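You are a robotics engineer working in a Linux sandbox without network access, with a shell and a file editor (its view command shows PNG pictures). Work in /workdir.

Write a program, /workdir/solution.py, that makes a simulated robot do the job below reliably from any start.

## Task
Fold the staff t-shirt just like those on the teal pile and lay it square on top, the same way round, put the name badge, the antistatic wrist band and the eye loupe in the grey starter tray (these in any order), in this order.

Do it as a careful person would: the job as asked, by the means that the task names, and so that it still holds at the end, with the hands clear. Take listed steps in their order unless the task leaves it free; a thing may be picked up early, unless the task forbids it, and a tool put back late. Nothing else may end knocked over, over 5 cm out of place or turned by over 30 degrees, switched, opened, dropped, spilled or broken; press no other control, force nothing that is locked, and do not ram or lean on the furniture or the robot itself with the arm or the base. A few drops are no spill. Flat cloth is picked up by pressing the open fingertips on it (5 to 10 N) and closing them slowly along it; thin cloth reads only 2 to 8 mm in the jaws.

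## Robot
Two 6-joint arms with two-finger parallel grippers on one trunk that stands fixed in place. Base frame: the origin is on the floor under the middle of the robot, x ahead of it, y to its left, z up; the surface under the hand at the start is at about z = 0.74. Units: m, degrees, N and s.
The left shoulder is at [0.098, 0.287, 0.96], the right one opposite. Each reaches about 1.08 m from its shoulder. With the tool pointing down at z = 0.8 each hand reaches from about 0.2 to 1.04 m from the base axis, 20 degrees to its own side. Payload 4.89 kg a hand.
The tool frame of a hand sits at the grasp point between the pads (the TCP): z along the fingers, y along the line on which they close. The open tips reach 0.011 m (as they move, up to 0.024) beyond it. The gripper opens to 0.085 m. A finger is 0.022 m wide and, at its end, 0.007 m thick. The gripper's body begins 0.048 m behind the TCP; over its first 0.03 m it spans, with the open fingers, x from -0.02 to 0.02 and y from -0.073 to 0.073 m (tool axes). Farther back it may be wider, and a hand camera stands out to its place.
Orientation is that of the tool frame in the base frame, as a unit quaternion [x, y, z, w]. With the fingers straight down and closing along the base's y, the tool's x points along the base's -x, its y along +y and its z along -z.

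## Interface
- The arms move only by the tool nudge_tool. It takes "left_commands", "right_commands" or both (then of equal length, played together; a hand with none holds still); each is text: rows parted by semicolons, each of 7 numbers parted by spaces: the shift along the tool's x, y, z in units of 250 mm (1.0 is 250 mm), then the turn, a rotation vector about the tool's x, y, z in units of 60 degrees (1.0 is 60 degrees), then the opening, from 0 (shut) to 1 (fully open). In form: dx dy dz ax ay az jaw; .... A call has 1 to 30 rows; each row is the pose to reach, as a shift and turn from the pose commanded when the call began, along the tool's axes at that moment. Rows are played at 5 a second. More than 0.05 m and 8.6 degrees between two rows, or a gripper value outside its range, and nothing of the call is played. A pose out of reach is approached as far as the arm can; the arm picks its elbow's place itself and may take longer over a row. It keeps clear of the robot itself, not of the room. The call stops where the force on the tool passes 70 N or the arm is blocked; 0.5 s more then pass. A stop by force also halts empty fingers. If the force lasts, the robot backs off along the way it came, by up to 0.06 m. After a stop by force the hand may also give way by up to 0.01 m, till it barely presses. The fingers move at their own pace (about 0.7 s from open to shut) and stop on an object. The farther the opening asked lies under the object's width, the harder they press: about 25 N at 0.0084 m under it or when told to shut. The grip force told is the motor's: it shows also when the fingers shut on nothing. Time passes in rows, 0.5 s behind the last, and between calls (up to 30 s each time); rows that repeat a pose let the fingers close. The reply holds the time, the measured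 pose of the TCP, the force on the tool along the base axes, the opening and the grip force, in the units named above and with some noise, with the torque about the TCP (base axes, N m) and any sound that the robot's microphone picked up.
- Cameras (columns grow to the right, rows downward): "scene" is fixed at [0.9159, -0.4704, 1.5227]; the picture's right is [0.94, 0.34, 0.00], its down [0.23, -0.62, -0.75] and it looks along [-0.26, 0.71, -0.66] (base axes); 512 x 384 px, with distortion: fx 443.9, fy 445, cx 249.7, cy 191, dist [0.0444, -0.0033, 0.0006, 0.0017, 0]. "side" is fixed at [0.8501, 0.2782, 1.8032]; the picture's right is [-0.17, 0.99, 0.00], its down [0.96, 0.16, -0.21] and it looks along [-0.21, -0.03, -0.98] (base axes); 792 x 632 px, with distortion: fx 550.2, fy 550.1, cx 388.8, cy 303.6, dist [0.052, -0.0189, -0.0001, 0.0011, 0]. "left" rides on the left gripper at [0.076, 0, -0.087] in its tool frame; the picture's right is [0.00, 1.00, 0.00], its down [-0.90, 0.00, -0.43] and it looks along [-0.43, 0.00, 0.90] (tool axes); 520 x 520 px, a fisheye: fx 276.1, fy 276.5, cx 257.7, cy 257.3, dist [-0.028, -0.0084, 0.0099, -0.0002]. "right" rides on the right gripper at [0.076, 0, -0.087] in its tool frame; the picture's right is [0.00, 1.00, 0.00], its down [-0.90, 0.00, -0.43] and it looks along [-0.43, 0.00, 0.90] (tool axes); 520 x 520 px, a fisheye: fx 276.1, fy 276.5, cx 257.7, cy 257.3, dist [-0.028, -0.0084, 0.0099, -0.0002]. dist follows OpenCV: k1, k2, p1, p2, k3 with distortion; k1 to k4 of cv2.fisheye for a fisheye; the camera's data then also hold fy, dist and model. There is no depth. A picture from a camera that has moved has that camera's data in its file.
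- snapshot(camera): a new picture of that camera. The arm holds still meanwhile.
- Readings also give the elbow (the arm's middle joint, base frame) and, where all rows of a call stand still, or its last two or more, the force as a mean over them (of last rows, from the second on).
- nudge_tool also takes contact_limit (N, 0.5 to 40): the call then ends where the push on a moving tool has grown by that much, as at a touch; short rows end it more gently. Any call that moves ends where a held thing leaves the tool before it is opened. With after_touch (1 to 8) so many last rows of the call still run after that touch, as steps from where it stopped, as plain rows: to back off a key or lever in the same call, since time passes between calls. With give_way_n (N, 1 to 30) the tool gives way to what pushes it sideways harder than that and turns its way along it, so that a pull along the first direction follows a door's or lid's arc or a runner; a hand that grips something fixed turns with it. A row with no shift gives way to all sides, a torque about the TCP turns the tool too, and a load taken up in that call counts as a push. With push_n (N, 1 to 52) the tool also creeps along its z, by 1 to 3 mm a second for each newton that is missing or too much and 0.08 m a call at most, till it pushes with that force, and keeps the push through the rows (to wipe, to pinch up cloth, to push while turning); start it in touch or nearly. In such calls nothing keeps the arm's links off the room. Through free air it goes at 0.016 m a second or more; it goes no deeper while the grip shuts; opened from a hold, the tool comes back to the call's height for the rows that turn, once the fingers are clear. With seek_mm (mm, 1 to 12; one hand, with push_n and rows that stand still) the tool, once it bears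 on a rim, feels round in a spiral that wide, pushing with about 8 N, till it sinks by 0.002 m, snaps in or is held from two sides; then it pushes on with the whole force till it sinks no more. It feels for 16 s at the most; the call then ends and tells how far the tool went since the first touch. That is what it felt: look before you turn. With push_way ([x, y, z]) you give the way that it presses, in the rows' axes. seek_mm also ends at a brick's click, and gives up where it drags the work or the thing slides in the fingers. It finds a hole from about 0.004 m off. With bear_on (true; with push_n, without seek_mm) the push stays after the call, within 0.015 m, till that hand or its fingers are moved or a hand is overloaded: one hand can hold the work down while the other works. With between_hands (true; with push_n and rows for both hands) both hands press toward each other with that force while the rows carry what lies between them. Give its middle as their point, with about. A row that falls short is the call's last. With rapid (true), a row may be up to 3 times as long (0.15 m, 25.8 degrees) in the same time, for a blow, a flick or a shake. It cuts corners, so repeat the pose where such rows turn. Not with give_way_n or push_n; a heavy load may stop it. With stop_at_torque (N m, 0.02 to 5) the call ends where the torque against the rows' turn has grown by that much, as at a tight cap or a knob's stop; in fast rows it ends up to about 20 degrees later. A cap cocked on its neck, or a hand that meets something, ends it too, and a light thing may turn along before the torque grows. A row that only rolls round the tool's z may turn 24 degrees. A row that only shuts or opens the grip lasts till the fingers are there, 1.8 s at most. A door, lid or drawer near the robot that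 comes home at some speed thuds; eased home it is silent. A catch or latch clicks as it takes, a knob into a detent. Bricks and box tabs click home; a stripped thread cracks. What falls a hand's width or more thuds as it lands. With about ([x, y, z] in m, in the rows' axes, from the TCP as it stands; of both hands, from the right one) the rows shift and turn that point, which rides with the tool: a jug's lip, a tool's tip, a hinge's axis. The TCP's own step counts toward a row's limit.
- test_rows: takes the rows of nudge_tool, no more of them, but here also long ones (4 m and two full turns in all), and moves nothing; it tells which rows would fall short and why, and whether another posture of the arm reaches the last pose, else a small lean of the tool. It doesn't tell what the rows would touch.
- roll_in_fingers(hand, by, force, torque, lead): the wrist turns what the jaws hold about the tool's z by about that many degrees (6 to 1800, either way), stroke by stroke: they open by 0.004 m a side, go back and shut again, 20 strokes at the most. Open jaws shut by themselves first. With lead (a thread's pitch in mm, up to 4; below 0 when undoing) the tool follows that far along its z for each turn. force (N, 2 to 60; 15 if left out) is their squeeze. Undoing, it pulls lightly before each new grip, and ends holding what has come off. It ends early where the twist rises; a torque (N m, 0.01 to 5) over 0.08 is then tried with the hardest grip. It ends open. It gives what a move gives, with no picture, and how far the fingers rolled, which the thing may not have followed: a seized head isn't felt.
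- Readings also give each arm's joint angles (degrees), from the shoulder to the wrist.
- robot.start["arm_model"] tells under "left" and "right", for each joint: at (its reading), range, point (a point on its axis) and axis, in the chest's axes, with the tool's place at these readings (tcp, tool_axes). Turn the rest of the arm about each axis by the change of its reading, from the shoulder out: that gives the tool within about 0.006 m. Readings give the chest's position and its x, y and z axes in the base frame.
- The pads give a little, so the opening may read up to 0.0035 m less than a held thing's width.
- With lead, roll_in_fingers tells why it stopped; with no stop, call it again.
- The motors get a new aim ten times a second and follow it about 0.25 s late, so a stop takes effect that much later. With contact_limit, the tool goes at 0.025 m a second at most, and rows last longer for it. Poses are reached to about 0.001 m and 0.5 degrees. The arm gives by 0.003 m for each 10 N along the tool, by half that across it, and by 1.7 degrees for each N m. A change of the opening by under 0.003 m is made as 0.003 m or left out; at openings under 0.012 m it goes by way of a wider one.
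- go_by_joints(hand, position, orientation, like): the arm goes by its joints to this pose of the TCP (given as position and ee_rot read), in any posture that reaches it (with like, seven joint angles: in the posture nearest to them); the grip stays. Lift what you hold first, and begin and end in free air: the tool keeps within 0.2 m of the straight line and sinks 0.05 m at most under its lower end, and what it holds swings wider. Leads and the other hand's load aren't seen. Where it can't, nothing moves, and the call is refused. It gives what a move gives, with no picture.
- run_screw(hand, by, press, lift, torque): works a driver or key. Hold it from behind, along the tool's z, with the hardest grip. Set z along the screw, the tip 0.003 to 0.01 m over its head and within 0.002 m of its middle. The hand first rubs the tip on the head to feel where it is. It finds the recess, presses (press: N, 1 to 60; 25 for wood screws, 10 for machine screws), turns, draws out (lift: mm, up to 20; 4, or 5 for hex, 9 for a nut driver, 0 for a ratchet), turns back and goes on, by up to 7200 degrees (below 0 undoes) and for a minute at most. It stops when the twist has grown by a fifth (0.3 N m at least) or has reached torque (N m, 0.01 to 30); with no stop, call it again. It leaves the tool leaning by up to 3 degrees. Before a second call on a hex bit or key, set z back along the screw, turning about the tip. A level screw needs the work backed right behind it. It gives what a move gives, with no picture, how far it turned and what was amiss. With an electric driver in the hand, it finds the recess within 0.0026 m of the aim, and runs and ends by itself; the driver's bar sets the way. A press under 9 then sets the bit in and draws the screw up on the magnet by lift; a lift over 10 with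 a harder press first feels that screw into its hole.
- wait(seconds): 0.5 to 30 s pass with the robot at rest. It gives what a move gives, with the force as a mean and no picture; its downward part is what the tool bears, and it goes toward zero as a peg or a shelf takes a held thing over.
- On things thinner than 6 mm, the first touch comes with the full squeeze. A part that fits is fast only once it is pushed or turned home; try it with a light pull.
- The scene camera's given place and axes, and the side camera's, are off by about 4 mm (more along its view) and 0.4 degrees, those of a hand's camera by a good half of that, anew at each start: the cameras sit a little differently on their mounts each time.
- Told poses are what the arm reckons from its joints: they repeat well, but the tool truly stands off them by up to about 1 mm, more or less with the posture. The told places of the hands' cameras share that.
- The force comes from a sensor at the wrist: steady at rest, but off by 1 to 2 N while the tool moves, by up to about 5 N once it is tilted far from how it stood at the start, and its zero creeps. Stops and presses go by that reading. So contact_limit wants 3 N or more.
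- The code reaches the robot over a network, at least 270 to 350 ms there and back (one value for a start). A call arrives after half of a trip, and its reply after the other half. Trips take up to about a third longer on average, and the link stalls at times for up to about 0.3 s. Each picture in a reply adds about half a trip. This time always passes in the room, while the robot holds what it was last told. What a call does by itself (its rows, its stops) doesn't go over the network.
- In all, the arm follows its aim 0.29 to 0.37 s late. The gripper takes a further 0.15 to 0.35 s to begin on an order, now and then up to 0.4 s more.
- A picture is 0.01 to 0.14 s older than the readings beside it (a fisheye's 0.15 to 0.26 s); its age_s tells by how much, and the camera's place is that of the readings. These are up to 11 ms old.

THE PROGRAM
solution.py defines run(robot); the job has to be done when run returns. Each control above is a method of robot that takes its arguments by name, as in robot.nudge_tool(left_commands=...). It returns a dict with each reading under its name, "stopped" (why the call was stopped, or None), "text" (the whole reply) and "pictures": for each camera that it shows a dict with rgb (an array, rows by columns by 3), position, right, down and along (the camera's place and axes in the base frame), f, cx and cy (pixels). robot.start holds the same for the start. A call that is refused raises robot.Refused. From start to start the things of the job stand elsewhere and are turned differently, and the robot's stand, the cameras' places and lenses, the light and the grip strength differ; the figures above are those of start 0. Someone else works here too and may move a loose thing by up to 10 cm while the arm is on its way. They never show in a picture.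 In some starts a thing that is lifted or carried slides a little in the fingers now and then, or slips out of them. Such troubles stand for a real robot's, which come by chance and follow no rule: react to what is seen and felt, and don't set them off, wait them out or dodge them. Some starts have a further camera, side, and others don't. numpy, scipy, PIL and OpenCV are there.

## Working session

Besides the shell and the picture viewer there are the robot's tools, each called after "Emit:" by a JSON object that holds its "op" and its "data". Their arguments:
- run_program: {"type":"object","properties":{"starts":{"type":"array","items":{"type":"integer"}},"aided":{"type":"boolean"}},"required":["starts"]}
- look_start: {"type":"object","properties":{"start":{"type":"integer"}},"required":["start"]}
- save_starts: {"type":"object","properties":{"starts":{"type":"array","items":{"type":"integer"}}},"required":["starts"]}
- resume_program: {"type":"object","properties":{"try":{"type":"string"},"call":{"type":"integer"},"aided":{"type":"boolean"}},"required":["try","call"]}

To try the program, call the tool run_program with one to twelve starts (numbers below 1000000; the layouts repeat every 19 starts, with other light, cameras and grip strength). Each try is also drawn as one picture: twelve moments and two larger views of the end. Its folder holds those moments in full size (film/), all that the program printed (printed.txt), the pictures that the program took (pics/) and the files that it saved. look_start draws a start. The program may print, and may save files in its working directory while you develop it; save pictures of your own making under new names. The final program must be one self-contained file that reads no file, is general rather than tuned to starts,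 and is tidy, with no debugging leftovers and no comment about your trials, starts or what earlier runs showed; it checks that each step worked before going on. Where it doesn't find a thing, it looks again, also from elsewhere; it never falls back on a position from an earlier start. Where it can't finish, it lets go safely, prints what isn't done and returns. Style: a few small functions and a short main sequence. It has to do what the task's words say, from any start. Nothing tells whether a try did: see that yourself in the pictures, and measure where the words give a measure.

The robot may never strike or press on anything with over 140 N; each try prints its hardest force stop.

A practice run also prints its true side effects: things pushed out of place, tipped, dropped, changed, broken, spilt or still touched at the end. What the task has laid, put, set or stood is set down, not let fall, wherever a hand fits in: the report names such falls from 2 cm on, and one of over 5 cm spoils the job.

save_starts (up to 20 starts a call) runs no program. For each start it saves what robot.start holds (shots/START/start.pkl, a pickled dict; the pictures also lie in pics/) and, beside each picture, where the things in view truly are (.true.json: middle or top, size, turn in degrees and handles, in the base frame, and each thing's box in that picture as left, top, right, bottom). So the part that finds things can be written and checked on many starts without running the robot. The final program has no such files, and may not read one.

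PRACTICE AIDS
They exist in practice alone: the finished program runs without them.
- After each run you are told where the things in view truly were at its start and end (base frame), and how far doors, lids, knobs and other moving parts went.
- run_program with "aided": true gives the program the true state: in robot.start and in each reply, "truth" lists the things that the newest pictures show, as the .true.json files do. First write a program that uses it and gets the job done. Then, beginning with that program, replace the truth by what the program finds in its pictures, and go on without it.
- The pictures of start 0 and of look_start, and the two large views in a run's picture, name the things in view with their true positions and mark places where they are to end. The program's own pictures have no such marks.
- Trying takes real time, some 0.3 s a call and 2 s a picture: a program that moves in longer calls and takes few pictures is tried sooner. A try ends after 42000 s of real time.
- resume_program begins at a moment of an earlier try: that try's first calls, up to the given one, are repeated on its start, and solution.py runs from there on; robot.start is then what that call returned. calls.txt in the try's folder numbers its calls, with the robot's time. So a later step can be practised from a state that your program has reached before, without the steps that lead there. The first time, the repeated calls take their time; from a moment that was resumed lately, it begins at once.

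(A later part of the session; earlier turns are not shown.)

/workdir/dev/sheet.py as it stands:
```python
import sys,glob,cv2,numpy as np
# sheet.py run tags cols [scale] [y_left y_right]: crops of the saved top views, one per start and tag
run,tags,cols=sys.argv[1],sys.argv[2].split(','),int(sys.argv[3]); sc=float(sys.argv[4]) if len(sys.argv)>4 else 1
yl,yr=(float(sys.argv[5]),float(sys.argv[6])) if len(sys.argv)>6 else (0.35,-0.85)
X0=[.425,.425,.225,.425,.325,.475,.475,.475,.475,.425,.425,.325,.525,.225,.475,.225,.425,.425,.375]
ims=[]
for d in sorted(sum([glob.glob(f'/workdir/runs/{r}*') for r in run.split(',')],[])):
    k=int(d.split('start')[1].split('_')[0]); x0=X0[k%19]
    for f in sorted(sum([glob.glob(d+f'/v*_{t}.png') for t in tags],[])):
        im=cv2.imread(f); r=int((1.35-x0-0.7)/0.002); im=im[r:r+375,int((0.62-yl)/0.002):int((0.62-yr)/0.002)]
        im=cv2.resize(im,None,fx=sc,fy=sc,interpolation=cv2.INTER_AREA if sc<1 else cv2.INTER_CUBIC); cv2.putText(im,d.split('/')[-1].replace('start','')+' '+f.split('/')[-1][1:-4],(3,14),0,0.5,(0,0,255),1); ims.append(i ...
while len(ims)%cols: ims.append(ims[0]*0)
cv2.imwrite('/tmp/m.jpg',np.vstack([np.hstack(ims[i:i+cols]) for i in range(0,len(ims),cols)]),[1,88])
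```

View /tmp/m.jpg

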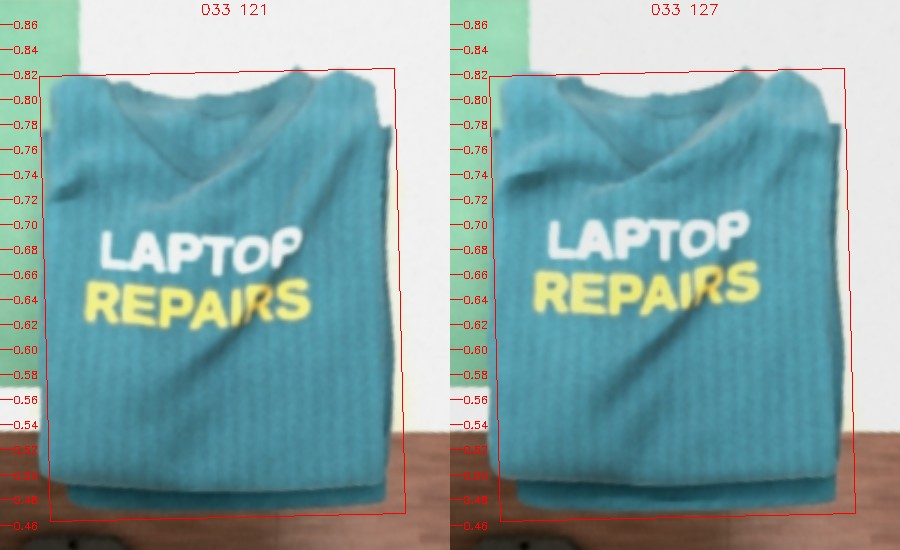

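```bash
cd /workdir; d=$(ls -d runs/008_* | head -1); sed -n '/^def fold_over/,$p' $d/solution.py | cut -c1-190; python3 dev/sheet.py 008 strip,packet,done 6 0.42 0.35 -0.85
```

```text
def fold_over(arms, pile, goals, height):
    """Carry pinched cloth up over its crease and down to the goals, and leave it there."""
    up, down = {}, {}
    for hand, goal in goals.items():
        start = arms.place(hand)[:2]
        up[hand] = dict(at=above((start + goal) / 2, 0.005 + np.linalg.norm(goal - start) / 2))
        down[hand] = dict(at=above(goal, height + pile.ground(goal)))
    arms.go({**up, 'step': 0.03}, {**down, 'step': 0.03})
    arms.check(*goals)
    arms.let_go(*goals)


def lay_on_pile(arms, pile, size, inset):
    left, right = arms.place('left'), arms.place('right')
    span = np.linalg.norm(left - right)
    ends = {hand: pile.frame.world((SIDE[hand] * span / 2, pile.size[1] / 2 + 0.003 - inset)) for hand in SIDE}
    length = size[1] - inset

    def pose(slant, rest, lift=0):
        rests = {'left': max(0, rest - span * np.sin(np.radians(slant))), 'right': rest}
        return {hand: dict(at=above(ends[hand] - ray(pile.frame.down + slant) * r, pile.height + 0.014 + r + lift)) for hand, r in rests.items()}

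    for slant in range(0, 46, 2):
        rest = length * np.cos(np.radians(slant)) + (span + size[0]) / 2 * np.sin(np.radians(slant))
        if reaching('left', pose(slant, rest, 0.02)['left']['at'], -80):
            break
    log('slant', slant, 'span', span)
    top = pose(slant, rest, 0.02)
    legs = [{hand: dict(at=arms.place(hand) + [0, -0.2 * t, 0.4 * t]) for hand in SIDE} for t in (0.5, 1)]
    a, b = legs[-1], top
    way_a, way_b = (leg['right']['at'] - leg['left']['at'] for leg in (a, b))
    yaws = dict(arms.yaw)
    for t in (0.33, 0.67, 1):
        at = a['left']['at'] * (1 - t) + b['left']['at'] * t
        way = unit(way_a * (1 - t) + way_b * t)
        turn = heading(way) - heading(way_a)
        legs.append({'left': dict(at=at, yaw=yaws['left'] + turn), 'right': dict(at=at + way * span, yaw=yaws['right'] + turn)})
    arms.go(*[{**leg, 'step': 0.03} for leg in legs], {'rows': 5})
    arms.check('left', 'right')
    arms.picture('scene')
    knee = span * np.sin(np.radians(slant))
    arms.go({**pose(slant, rest), 'step': 0.02}, {**pose(slant, knee), 'step': 0.025}, {**pose(slant, 0), 'step': 0.02})
    arms.let_go('left', 'right')


def main(robot):
    arms = Arms(robot)
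    x0 = front_edge(View(robot.start['pictures']['right'], 0))
    first = arms.look('right', (x0 + 0.2, -0.18), 0.52, 12)
    view = View(first, 0.01)
    x0 = front_edge(View(first, 0))
    hidden = morph(rough_pile(view), cv2.MORPH_DILATE, 5)
    cloth = view.cloth(hidden)
    spot, across = lobe(view, cloth)
    pile = Pile(first, arms.look('right', view.xy[hidden].mean(0) + [0.02, 0], 0.36, 0))
    pickle.dump((x0, pile.__dict__ | {'frame': (pile.frame.origin, pile.frame.down)}, hidden), open('bench.pkl', 'wb'))
    log('V', V)
    hem = min(0.225, truth(arms, 'tray')['top'][1] - 0.12, pile.frame.origin[1] + 0.14 + 0.72)
    arms.pinch(right=(above(spot, 0.008), across))
    x = min(x0 + 0.25, 0.66)
    arms.go({'right': dict(at=[x - 0.05, -0.15, 1.1], yaw=30), 'left': dict(at=[0.45, 0.3, 1.08])}, {'right': dict(at=[x, 0.03, 1.53], tilt=72)}, {'rows': 3})
    arms.check('right')
    arms.go({'right': dict(at=[x, -0.42, 1.12], yaw=10, tilt=21), 'left': dict(at=[x - 0.02, 0.08, 1.02], yaw=0, jaw=1)})
    view = View(arms.picture('left'))
    cloth = view.cloth()
    points = view.xy[cloth]
    spot, across = tip_of(view, cloth, points[points[:, 1].argmax()])
    show('trail', view, cloth, points=[spot])
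    arms.yaw['left'] = -60
    arms.pinch(OPEN, left=(above(spot, 0.004), across))
    x = np.clip(x0 + 0.47, 0.77, 0.9)
    arms.go({'left': dict(at=arms.place('left') + [0, 0, 0.25])},
            {'left': dict(at=[x, 0.2, 1.23], yaw=-70, tilt=45), 'right': dict(at=[x, -0.54, 1.23], yaw=40, tilt=45)}, {'rows': 3})
    arms.check('left', 'right')
    arms.go({'left': dict(at=[x, 0.2, 1.14], tilt=45), 'right': dict(at=[x, -0.54, 1.14], tilt=45)},
            {'left': dict(at=[x - 0.39, 0.2, 0.79]), 'right': dict(at=[x - 0.39, -0.53, 0.81])})
    arms.let_go('right')
    view = View(arms.look('right', (x - 0.17, -0.25), 0.42, 6))
    cloth = view.cloth(hidden)
    part = [mirrored(SHOULDER), mirrored(COLLAR), mirrored(NECK), (0, 0.02), NECK, COLLAR, SHOULDER, CUFF_TOP, CUFF_LOW, ARMPIT, (0.235, 0.35)]
    shirt, miss = match_outline(view, cloth, hidden | ~view.seen, part, Frame((x - 0.09, -0.41), 136), 0.12, 24)
    spot = shirt.world((0.15, 0.062))
    show('diagonal', view, cloth, [shirt.world(part)], [spot])
    arms.yaw['right'] = 90
    arms.pinch(OPEN, right=(above(spot, 0.004), shirt.down + 90))
    near = max(x0 + 0.055, 0.38)
    x = min(near + 0.5, 1.03)
    arms.go({'left': dict(at=[x - 0.3, hem, 1.1], yaw=-90), 'right': dict(at=[x - 0.15, hem - 0.55, 1.05], yaw=90)},
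            {'left': dict(at=[x - 0.1, hem - 0.01, 1.33], tilt=60), 'right': dict(at=[x - 0.1, hem - 0.59, 1.26], tilt=60)})
    span = stretch(arms, 0.66)
    arms.check('left', 'right')
    y = hem - 0.005 - np.sqrt((span - 0.025) ** 2 - 0.07 ** 2)

    def both(x, z, tilt):
        return {'left': dict(at=[x, hem - 0.005, z + 0.07], tilt=tilt), 'right': dict(at=[x, y, max(z, TABLE + 0.012 + pile.ground((x, y)))], tilt=tilt)}
    arms.go(both(x, 1.25, 75), {'rows': 3}, both(x - 0.02, 1.2, 75), {**both(near + 0.22, 0.98, 45), 'step': 0.035}, {**both(near, 0.755, 30), 'step': 0.03},
            {'left': dict(at=[near + 0.07, hem - 0.01, 0.755], tilt=0), 'step': 0.02})
    arms.let_go('left', 'right')

    view = View(survey(arms, x0))
    cloth = view.cloth(hidden)
    part = [COLLAR, SHOULDER, CUFF_TOP, CUFF_LOW, ARMPIT, HEM, (-0.05, HEM[1])]
    shirt, miss = match_outline(view, cloth, hidden | ~view.seen, part, Frame((near + 0.14, hem - 0.69), 90), 0.07, 12)
    crease = edge(shirt, view.xy[cloth], 0, -1, (0.14, 0.66))
    width = pile.size[0] + 0.004
    spots = {'right': np.array([0.318, 0.208]), 'left': np.array([0.221, 0.679])}
    goals = {hand: shirt.world((2 * (np.interp(v, (0.14, 0.66), crease) + width) - u, v)) for hand, (u, v) in spots.items()}
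    show('flat', view, cloth, [shirt.world(part)], [*shirt.world(list(spots.values())), *goals.values()])
    log('span', span, 'flat', shirt.down, miss, 'crease', crease)
    arms.yaw.update(left=-45, right=45)
    arms.pinch(OPEN, **{hand: (above(shirt.world(uv), 0.004), shirt.down + (0 if ALONG else 90)) for hand, uv in spots.items()})
    fold_over(arms, pile, goals, 0.02)

    view = View(survey(arms, x0), 0.008)
    cloth = view.cloth(hidden)
    low, high = (edge(shirt, view.xy[cloth], 0, sign, (0.12, 0.67)) for sign in (-1, 1))
    end = edge(shirt, view.xy[cloth], 1, 1, (low[1] + 0.02, high[1] - 0.02))
    length = pile.size[1] + 0.012
    spots = {'right': np.array([high[1] - 0.02, end[1] - 0.014]), 'left': np.array([low[1] + 0.02, end[0] - 0.014])}
    shift = (low[0] + high[0] - low[1] - high[1]) / 2
    goals = {hand: shirt.world((u + shift, 2 * length - v)) for hand, (u, v) in spots.items()}
    show('strip', view, cloth, [], [*shirt.world(list(spots.values())), *goals.values()])
    log('strip', low, high, end)
    arms.yaw.update(left=0, right=0)
    arms.pinch(OPEN, **{hand: (above(shirt.world(uv), 0.008), shirt.down) for hand, uv in spots.items()})
    fold_over(arms, pile, goals, 0.028)

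    view = View(survey(arms, x0), 0.014)
    cloth = view.cloth(hidden)
    low, high = (edge(shirt, view.xy[cloth], 0, sign, (0.1, length - 0.02)) for sign in (-1, 1))
    end = edge(shirt, view.xy[cloth], 1, 1, (low[1] + 0.02, high[1] - 0.02))
    spots = {'left': np.array([low[1] + 0.018, end[0] - 0.014]), 'right': np.array([high[1] - 0.018, end[1] - 0.014])}
    show('packet', view, cloth, [], shirt.world(list(spots.values())))
    log('packet', low, high, end)
    arms.yaw.update(left=0, right=0)
    arms.pinch(OPEN, **{hand: (above(shirt.world(uv), 0.018), shirt.down) for hand, uv in spots.items()})
    lay_on_pile(arms, pile, (high[1] - low[1], end.mean()), 0.008)
    arms.go({'left': dict(at=[0.45, 0.1, 1.05], yaw=0), 'right': dict(at=arms.place('right') + [0.05, 0, 0.1], yaw=0)})
    view = View(arms.look('right', pile.frame.origin + [0.02, 0], 0.38), pile.height + 0.01)
    box = np.array([[1, 1], [1, -1], [-1, -1], [-1, 1], [1, 1]]) * pile.size / 2
    show('done', view, None, [pile.frame.world(box)])
    arms.look('right', pile.frame.origin + [0.05, 0.3], 0.15)


def run(robot):
    try:
        main(robot)
    except Exception as e:
        import traceback
        print('FAILED', repr(e)[:200], [f.lineno for f in traceback.extract_tb(e.__traceback__)])
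```

View /tmp/m.jpg

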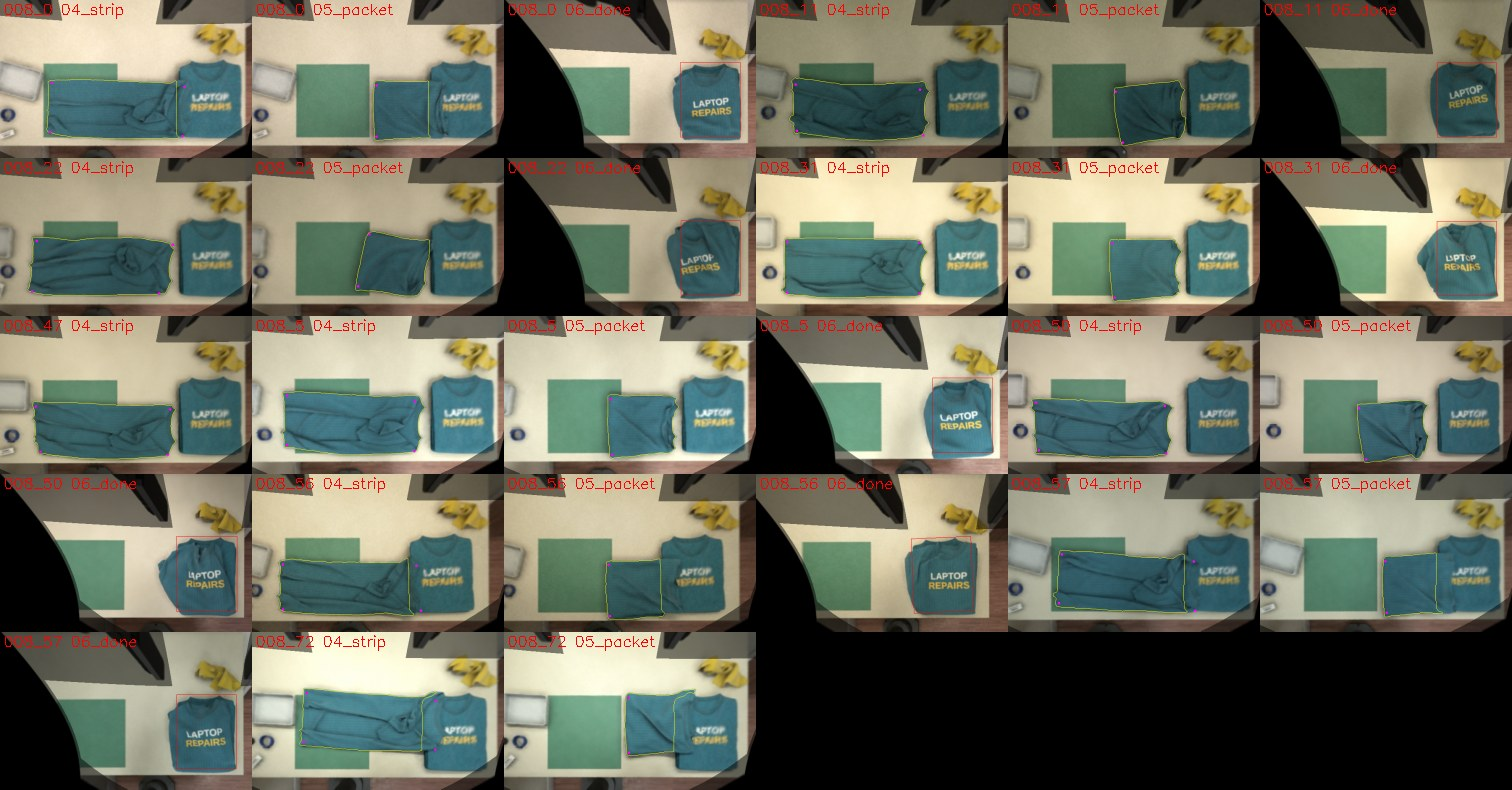

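```bash
cd /workdir; wc -l src/*.py; cat src/a_head.py src/dbg.py src/b_arm.py
```

```text
    44 src/a_head.py
   194 src/b_arm.py
   201 src/c_see.py
   400 src/d_shirt.py
    36 src/dbg.py
   151 src/e_things.py
    83 src/x1.py
   174 src/x2.py
   193 src/x3.py
    11 src/x4.py
    11 src/x5.py
    26 src/x6.py
    32 src/x7.py
    15 src/x8.py
    40 src/x9.py
  1611 total
"""Fold the staff t-shirt onto its pile, then put the three small things in the starter tray."""
from typing import NamedTuple

import cv2
import numpy as np
from scipy import ndimage, stats
from scipy.spatial.transform import Rotation, Slerp
import time, pickle  # DBG

TABLE = 0.74          # height of the bench top
CELL = 0.002          # pixel size of the top views
SIDE = {'left': 1, 'right': -1}
TIP = 0.024           # how far the shut fingertips reach beyond the TCP

# Half of the flat shirt's outline: (distance from its middle line, distance below the collar's tips).
NECK, COLLAR, SHOULDER = (0.077, 0.0), (0.090, 0.015), (0.207, 0.075)
CUFF_TOP, CUFF_LOW, ARMPIT, HEM = (0.357, 0.186), (0.281, 0.305), (0.235, 0.287), (0.235, 0.692)
SLEEVE = [COLLAR, SHOULDER, CUFF_TOP, CUFF_LOW, ARMPIT, (0.235, 0.35)]


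class Trouble(Exception):
    """A step did not have the result that it should have."""


def unit(v):
    return np.asarray(v, float) / (np.linalg.norm(v) + 1e-12)


def heading(v):
    return np.degrees(np.arctan2(v[1], v[0]))


def ray(degrees):
    return np.array([np.cos(np.radians(degrees)), np.sin(np.radians(degrees))])


def wrap(degrees, period=360):
    return (degrees + period / 2) % period - period / 2


def above(xy, height):
    return np.array([xy[0], xy[1], TABLE + height])


# DBG-BEGIN
QUIET = False
T0 = time.time()
COUNT = [0]
CALLS = [0]
def log(*a):
    if not QUIET:
        print(*[np.round(x, 3).tolist() if isinstance(x, (np.ndarray, float, np.floating)) else x for x in a], flush=True)
def note(*a):
    if not QUIET:
        open('trace.txt', 'a').write('# ' + ' '.join(str(np.round(np.asarray(x, float), 3).tolist() if isinstance(x, (np.ndarray, float, np.floating)) else x) for x in a) + '\n')
def trace(arms, options):
    s = arms.state
    line = '   t=%.1f/%.0f ' % (s['time_s'], time.time() - T0) + ' '.join('%s%s f%s w%.1f' % (h[0], np.round(s[h + '_position'], 3).tolist(), s[h + '_ft_force'], s[h + '_grip_width'] * 1000) for h in SIDE) + ' %s %s' % (options or '', (s['stopped'] or '')[:120])
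    for t in s.get('truth') or []:
        if 'neck' in t:
            line += '\n        own %s neck %s open %s top %s corners %s' % (t['own_corners'], t['neck'], t['lies_open'], t['top_z'], t['corners'])
    if not QUIET:
        open('trace.txt', 'a').write(line + '\n')
def show(tag, view, mask=None, lines=(), points=()):
    im = np.clip(view.rgb - 2, 0, 255).astype(np.uint8)[..., ::-1].copy()
    im[~view.seen] //= 2
    if mask is not None:
        im[mask & ~ndimage.binary_erosion(mask)] = (0, 255, 255)
    px = lambda xy: np.rint(np.moveaxis(view.index(xy), 0, -1)[..., ::-1]).astype(np.int32)
    for line in lines:
        cv2.polylines(im, [px(np.array(line))], False, (0, 0, 255), 1)
    for p in points:
        cv2.circle(im, tuple(int(v) for v in px(np.array(p[:2]))), 3, (255, 0, 255), -1)
    COUNT[0] += 1
    cv2.imwrite('v%02d_%s.png' % (COUNT[0], tag), im[::-1, ::-1])
OUTLINE = [(0, 0.02), NECK, COLLAR, SHOULDER, CUFF_TOP, CUFF_LOW, ARMPIT, HEM]
OUTLINE = OUTLINE + [(-u, v) for u, v in OUTLINE[::-1]]
# DBG-END


# ---------------------------------------------------------------- arms

def tool(yaw=0.0, tilt=0.0, toward=0.0):
    """Fingers down, turned by yaw (0: closing along y), then tipped by tilt toward a heading."""
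    axis = np.append(ray(toward - 90), 0)
    return Rotation.from_rotvec(axis * tilt, degrees=True) * Rotation.from_euler('z', yaw, degrees=True) \
        * Rotation.from_quat([0, 1, 0, 0])


def bearing(hand, p):
    return heading([p[0] - 0.06, p[1] - 0.42 * SIDE[hand]])


def wrist(p, rot):
    return p - rot.apply([0, 0, 0.242 + TIP])


def fits(hand, p, rot):
    """Whether the arm reaches this pose and keeps within the robot's own width on the wall's side."""
    root = np.array([0.06, 0.42 * SIDE[hand], 0.96])
    z, joint = rot.apply([0, 0, 1]), wrist(p, rot) - root
    swing = heading(joint) + SIDE[hand] * np.degrees(np.arcsin(min(1, 0.134 / np.hypot(*joint[:2]))))
    ahead, across = np.append(ray(swing), 0), np.append(ray(swing + 90), 0)
    link = unit(np.cross(z, across))
    out, up = (joint - 0.1 * link) @ ahead, (joint - 0.1 * link)[2]
    span = np.hypot(out, up)
    if not 0.2 < span < 0.802:
        return False
    elbow = 0.425 * np.cos(np.arctan2(up, out) + np.arccos((span ** 2 + 0.027) / (0.85 * span)))
    roll = np.degrees(np.arctan2(rot.apply([1, 0, 0]) @ np.cross(link, z), -rot.apply([1, 0, 0]) @ link))
    return abs(roll) < 165 and root[1] + max(out * ahead[1], elbow * ahead[1]) < 0.485


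def reaching(hand, p, yaw, wish=0, toward=None):
    """The tool orientation with this yaw, leaning (outward) as nearly as wished, in which the hand gets to p, if any."""
    toward = bearing(hand, p) if toward is None else toward
    tilts = sorted(range(-30, 91, 3), key=lambda tilt: abs(tilt - wish))
    rots = (tool(yaw, tilt, toward) for tilt in tilts)
    return next((rot for rot in rots if all(fits(hand, point, rot) for point in np.atleast_2d(p))), None)


def pinching(hand, p, closing, lean, yaw_near, wrists):
    """The (yaw, orientation) that gets to p and closes most nearly along a heading, with level tips but for a lean."""
    first = yaw_near + wrap(closing - 90 - yaw_near, 180)
    choices = [(abs(change) + 1.5 * abs(tilt) + abs(flip) / 6, first + change + flip, tilt)
               for change in range(-90, 91, 10) for flip in (-180, 0, 180)
               for tilt in range(-60, 34, 3)]    # the camera is on top for a negative tilt
    for _, yaw, tilt in sorted(choices):
        rot = Rotation.from_rotvec([*lean * ray(closing - 90), 0], degrees=True) * tool(yaw, tilt, yaw)
        if abs(yaw - bearing(hand, p)) < 180 and fits(hand, p, rot) \
                and all(np.linalg.norm(wrist(p, rot) - other) > 0.21 for other in wrists):
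            return yaw, rot
    raise Trouble('the cloth is out of reach')


class Arms:
    """The robot's two hands, moved along straight legs; a hand's place is that of its shut fingertips."""

    def __init__(self, robot):
        self.robot, self.state = robot, robot.start
        self.jaw = {hand: min(1.0, self.width(hand) / 0.085) for hand in SIDE}
        self.jaw = {hand: 0.0 if self.state[hand + '_grasp_force'] > 3 else self.jaw[hand] for hand in SIDE}  # DBG
        self.yaw = {hand: 0.0 for hand in SIDE}

    def place(self, hand):
        return self.state[hand + '_position'] + self.rot(hand).apply([0, 0, TIP])

    def rot(self, hand):
        return Rotation.from_quat(self.state[hand + '_ee_rot'])

    def width(self, hand):
        return self.state[hand + '_grip_width']

    def picture(self, camera):
        return self.robot.snapshot(camera=camera)['pictures'][camera]

    def play(self, paths, **options):
        """Play lists of (position, orientation, opening), one per hand; returns why it stopped, if it did."""
        first = 0
        while first < len(next(iter(paths.values()))):
            commands = {}
            for hand, path in paths.items():
                back, tcp = self.rot(hand).inv(), self.state[hand + '_position']
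                rows = [[*back.apply(p - rot.apply([0, 0, TIP]) - tcp) / 0.25,
                         *(back * rot).as_rotvec(degrees=True) / 60, jaw] for p, rot, jaw in path[first:first + 30]]
                commands[hand + '_commands'] = '; '.join(' '.join('%.5f' % v for v in row) for row in rows)
                self.jaw[hand] = rows[-1][-1]
            try:
                self.state = self.robot.nudge_tool(**commands, **options)
            except self.robot.Refused as refusal:
                raise Trouble(refusal) from None
            trace(self, options)  # DBG
            stopped = self.state['stopped']
            if stopped and 'left the tool' in stopped and all(self.jaw[hand] == 1 for hand in paths):
                first += np.argmin([np.linalg.norm(p - self.place(hand)) for p, *_ in path[first:first + 30]])
            elif stopped:
                return stopped
            elif 'out of reach' in self.state['text']:
                log(self.state['text'].split('out of reach')[1][:130])  # DBG
                raise Trouble('an arm cannot follow its path')
            else:
                first += 30
        return None

    def go(self, *legs, **options):
        """Each leg gives per hand a dict of at, jaw, and rot or yaw, tilt and toward; and perhaps its step or rows."""
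        hands = [hand for hand in SIDE if any(hand in leg for leg in legs)]
        paths = {hand: [(self.place(hand), self.rot(hand), self.jaw[hand])] for hand in hands}
        for leg in legs:
            goals, rows = {}, leg.get('rows', 1)
            for hand in hands:
                aim, (p, rot, jaw) = leg.get(hand, {}), paths[hand][-1]
                self.yaw[hand] = aim.get('yaw', self.yaw[hand])
                at = np.array(aim.get('at', p), float)
                turned = aim.get('rot', rot)
                if 'at' in aim and 'rot' not in aim:
                    turned = reaching(hand, at, self.yaw[hand], aim.get('tilt', 0), aim.get('toward'))
                if turned is None:
                    raise Trouble(f'{at.round(2)} is out of reach for the {hand} hand')
                goals[hand] = at, turned, aim.get('jaw', jaw)
                rows = max(rows, np.linalg.norm(at - p) / leg.get('step', 0.044),
                           np.degrees((rot.inv() * turned).magnitude()) / 8)
            for hand, (at, turned, jaw) in goals.items():
                p, rot, _ = paths[hand][-1]
                between = Slerp([0, 1], Rotation.concatenate([rot, turned]))
                paths[hand] += [(p + (at - p) * t, between(t), jaw)
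                                for t in np.linspace(0, 1, int(np.ceil(rows)) + 1)[1:]]
        stopped = self.play({hand: path[1:] for hand, path in paths.items()}, **options)
        if stopped and 'contact_limit' not in options:
            raise Trouble(stopped)
        return stopped

    def press(self, hands, opening):
        """Bear straight down on the cloth while the jaws close along it."""
        ways = [self.rot(hand).inv().apply([0, 0, -1]) for hand in hands]
        if ways[0] @ ways[-1] < 0.97:
            for hand in hands:
                self.press([hand], opening)
            return
        self.play({hand: [(self.place(hand), self.rot(hand), opening * share) for share in (1, 1, 2 / 3, 1 / 3, 0, 0)]
                   for hand in hands}, push_n=7, push_way=unit(sum(ways)).round(4).tolist())

    def pinch(self, opening=0.5, least=0.0015, lean=0, **spots):
        """Pinch up cloth; a spot is a place on its surface and a heading, into the cloth, along which to close.

        A lean brings the outer finger down beside a thick edge, so that it takes the lowest layers too.
        """
        over, near, wrists = {}, {}, []
        for hand, (p, closing) in spots.items():
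            yaw, rot = pinching(hand, p, closing, lean, self.yaw[hand], wrists)
            wrists.append(wrist(p, rot))
            over[hand] = dict(at=p + [0, 0, 0.07], yaw=yaw, rot=rot, jaw=opening)
            near[hand] = dict(at=p + [0, 0, 0.002], rot=rot)
        self.go(over, {**near, 'step': 0.02})
        self.press(list(spots), opening)
        log('pinch', *[round(self.width(hand) * 1000, 1) for hand in spots])  # DBG
        for hand, (p, closing) in spots.items():
            if self.width(hand) < least:
                deeper, wider = p + [*0.008 * ray(closing), 0.002], min(1, opening + 0.15)
                self.go({hand: dict(at=p + [0, 0, 0.01], rot=self.rot(hand), jaw=wider), 'rows': 3},
                        {hand: dict(at=deeper, rot=self.rot(hand)), 'rows': 2})
                self.press([hand], wider)
                log('again', round(self.width(hand) * 1000, 1))  # DBG
        self.check(*spots)

    def holds(self, hand):
        return self.jaw[hand] == 0 and self.width(hand) > 0.0006

    def check(self, *hands):
        for hand in hands:
            if not self.holds(hand):
                raise Trouble(f'the {hand} hand holds no cloth')

    def let_go(self, *hands, opening=0.4, comb=(0, 0)):
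        """Open the jaws, stroke the pinched edge flat by a level shift if asked, and draw them up and back."""
        stroke, rise = {'step': 0.015}, {}
        for hand, shift in zip(hands, np.broadcast_to(comb, (len(hands), 2))):
            rot, end = self.rot(hand), self.place(hand) + [*shift, 0]
            for leg, at in (stroke, end), (rise, end + [0, 0, 0.04] - rot.apply([0, 0, 0.06])):
                leg[hand] = dict(at=at, rot=rot) if fits(hand, at, rot) else dict(at=at)
        self.go({**{hand: dict(jaw=opening) for hand in hands}, 'rows': 3}, stroke, rise)

    def feel(self, hand, xy):
        """The height of what stands at a place."""
        self.go({hand: dict(at=above(xy, 0.11), yaw=0, jaw=0), 'rows': 4})
        self.go({hand: dict(at=above(xy, 0.005)), 'step': 0.004}, contact_limit=4)
        return self.place(hand)[2] - TABLE

    def look(self, hand, xy, height, tilt=0):
        """Take a hand over a place, and a picture from there."""
        self.go({hand: dict(at=above(xy, height), yaw=0, tilt=tilt, jaw=1), 'rows': 3}, {'rows': 2})
        return self.picture(hand)
```

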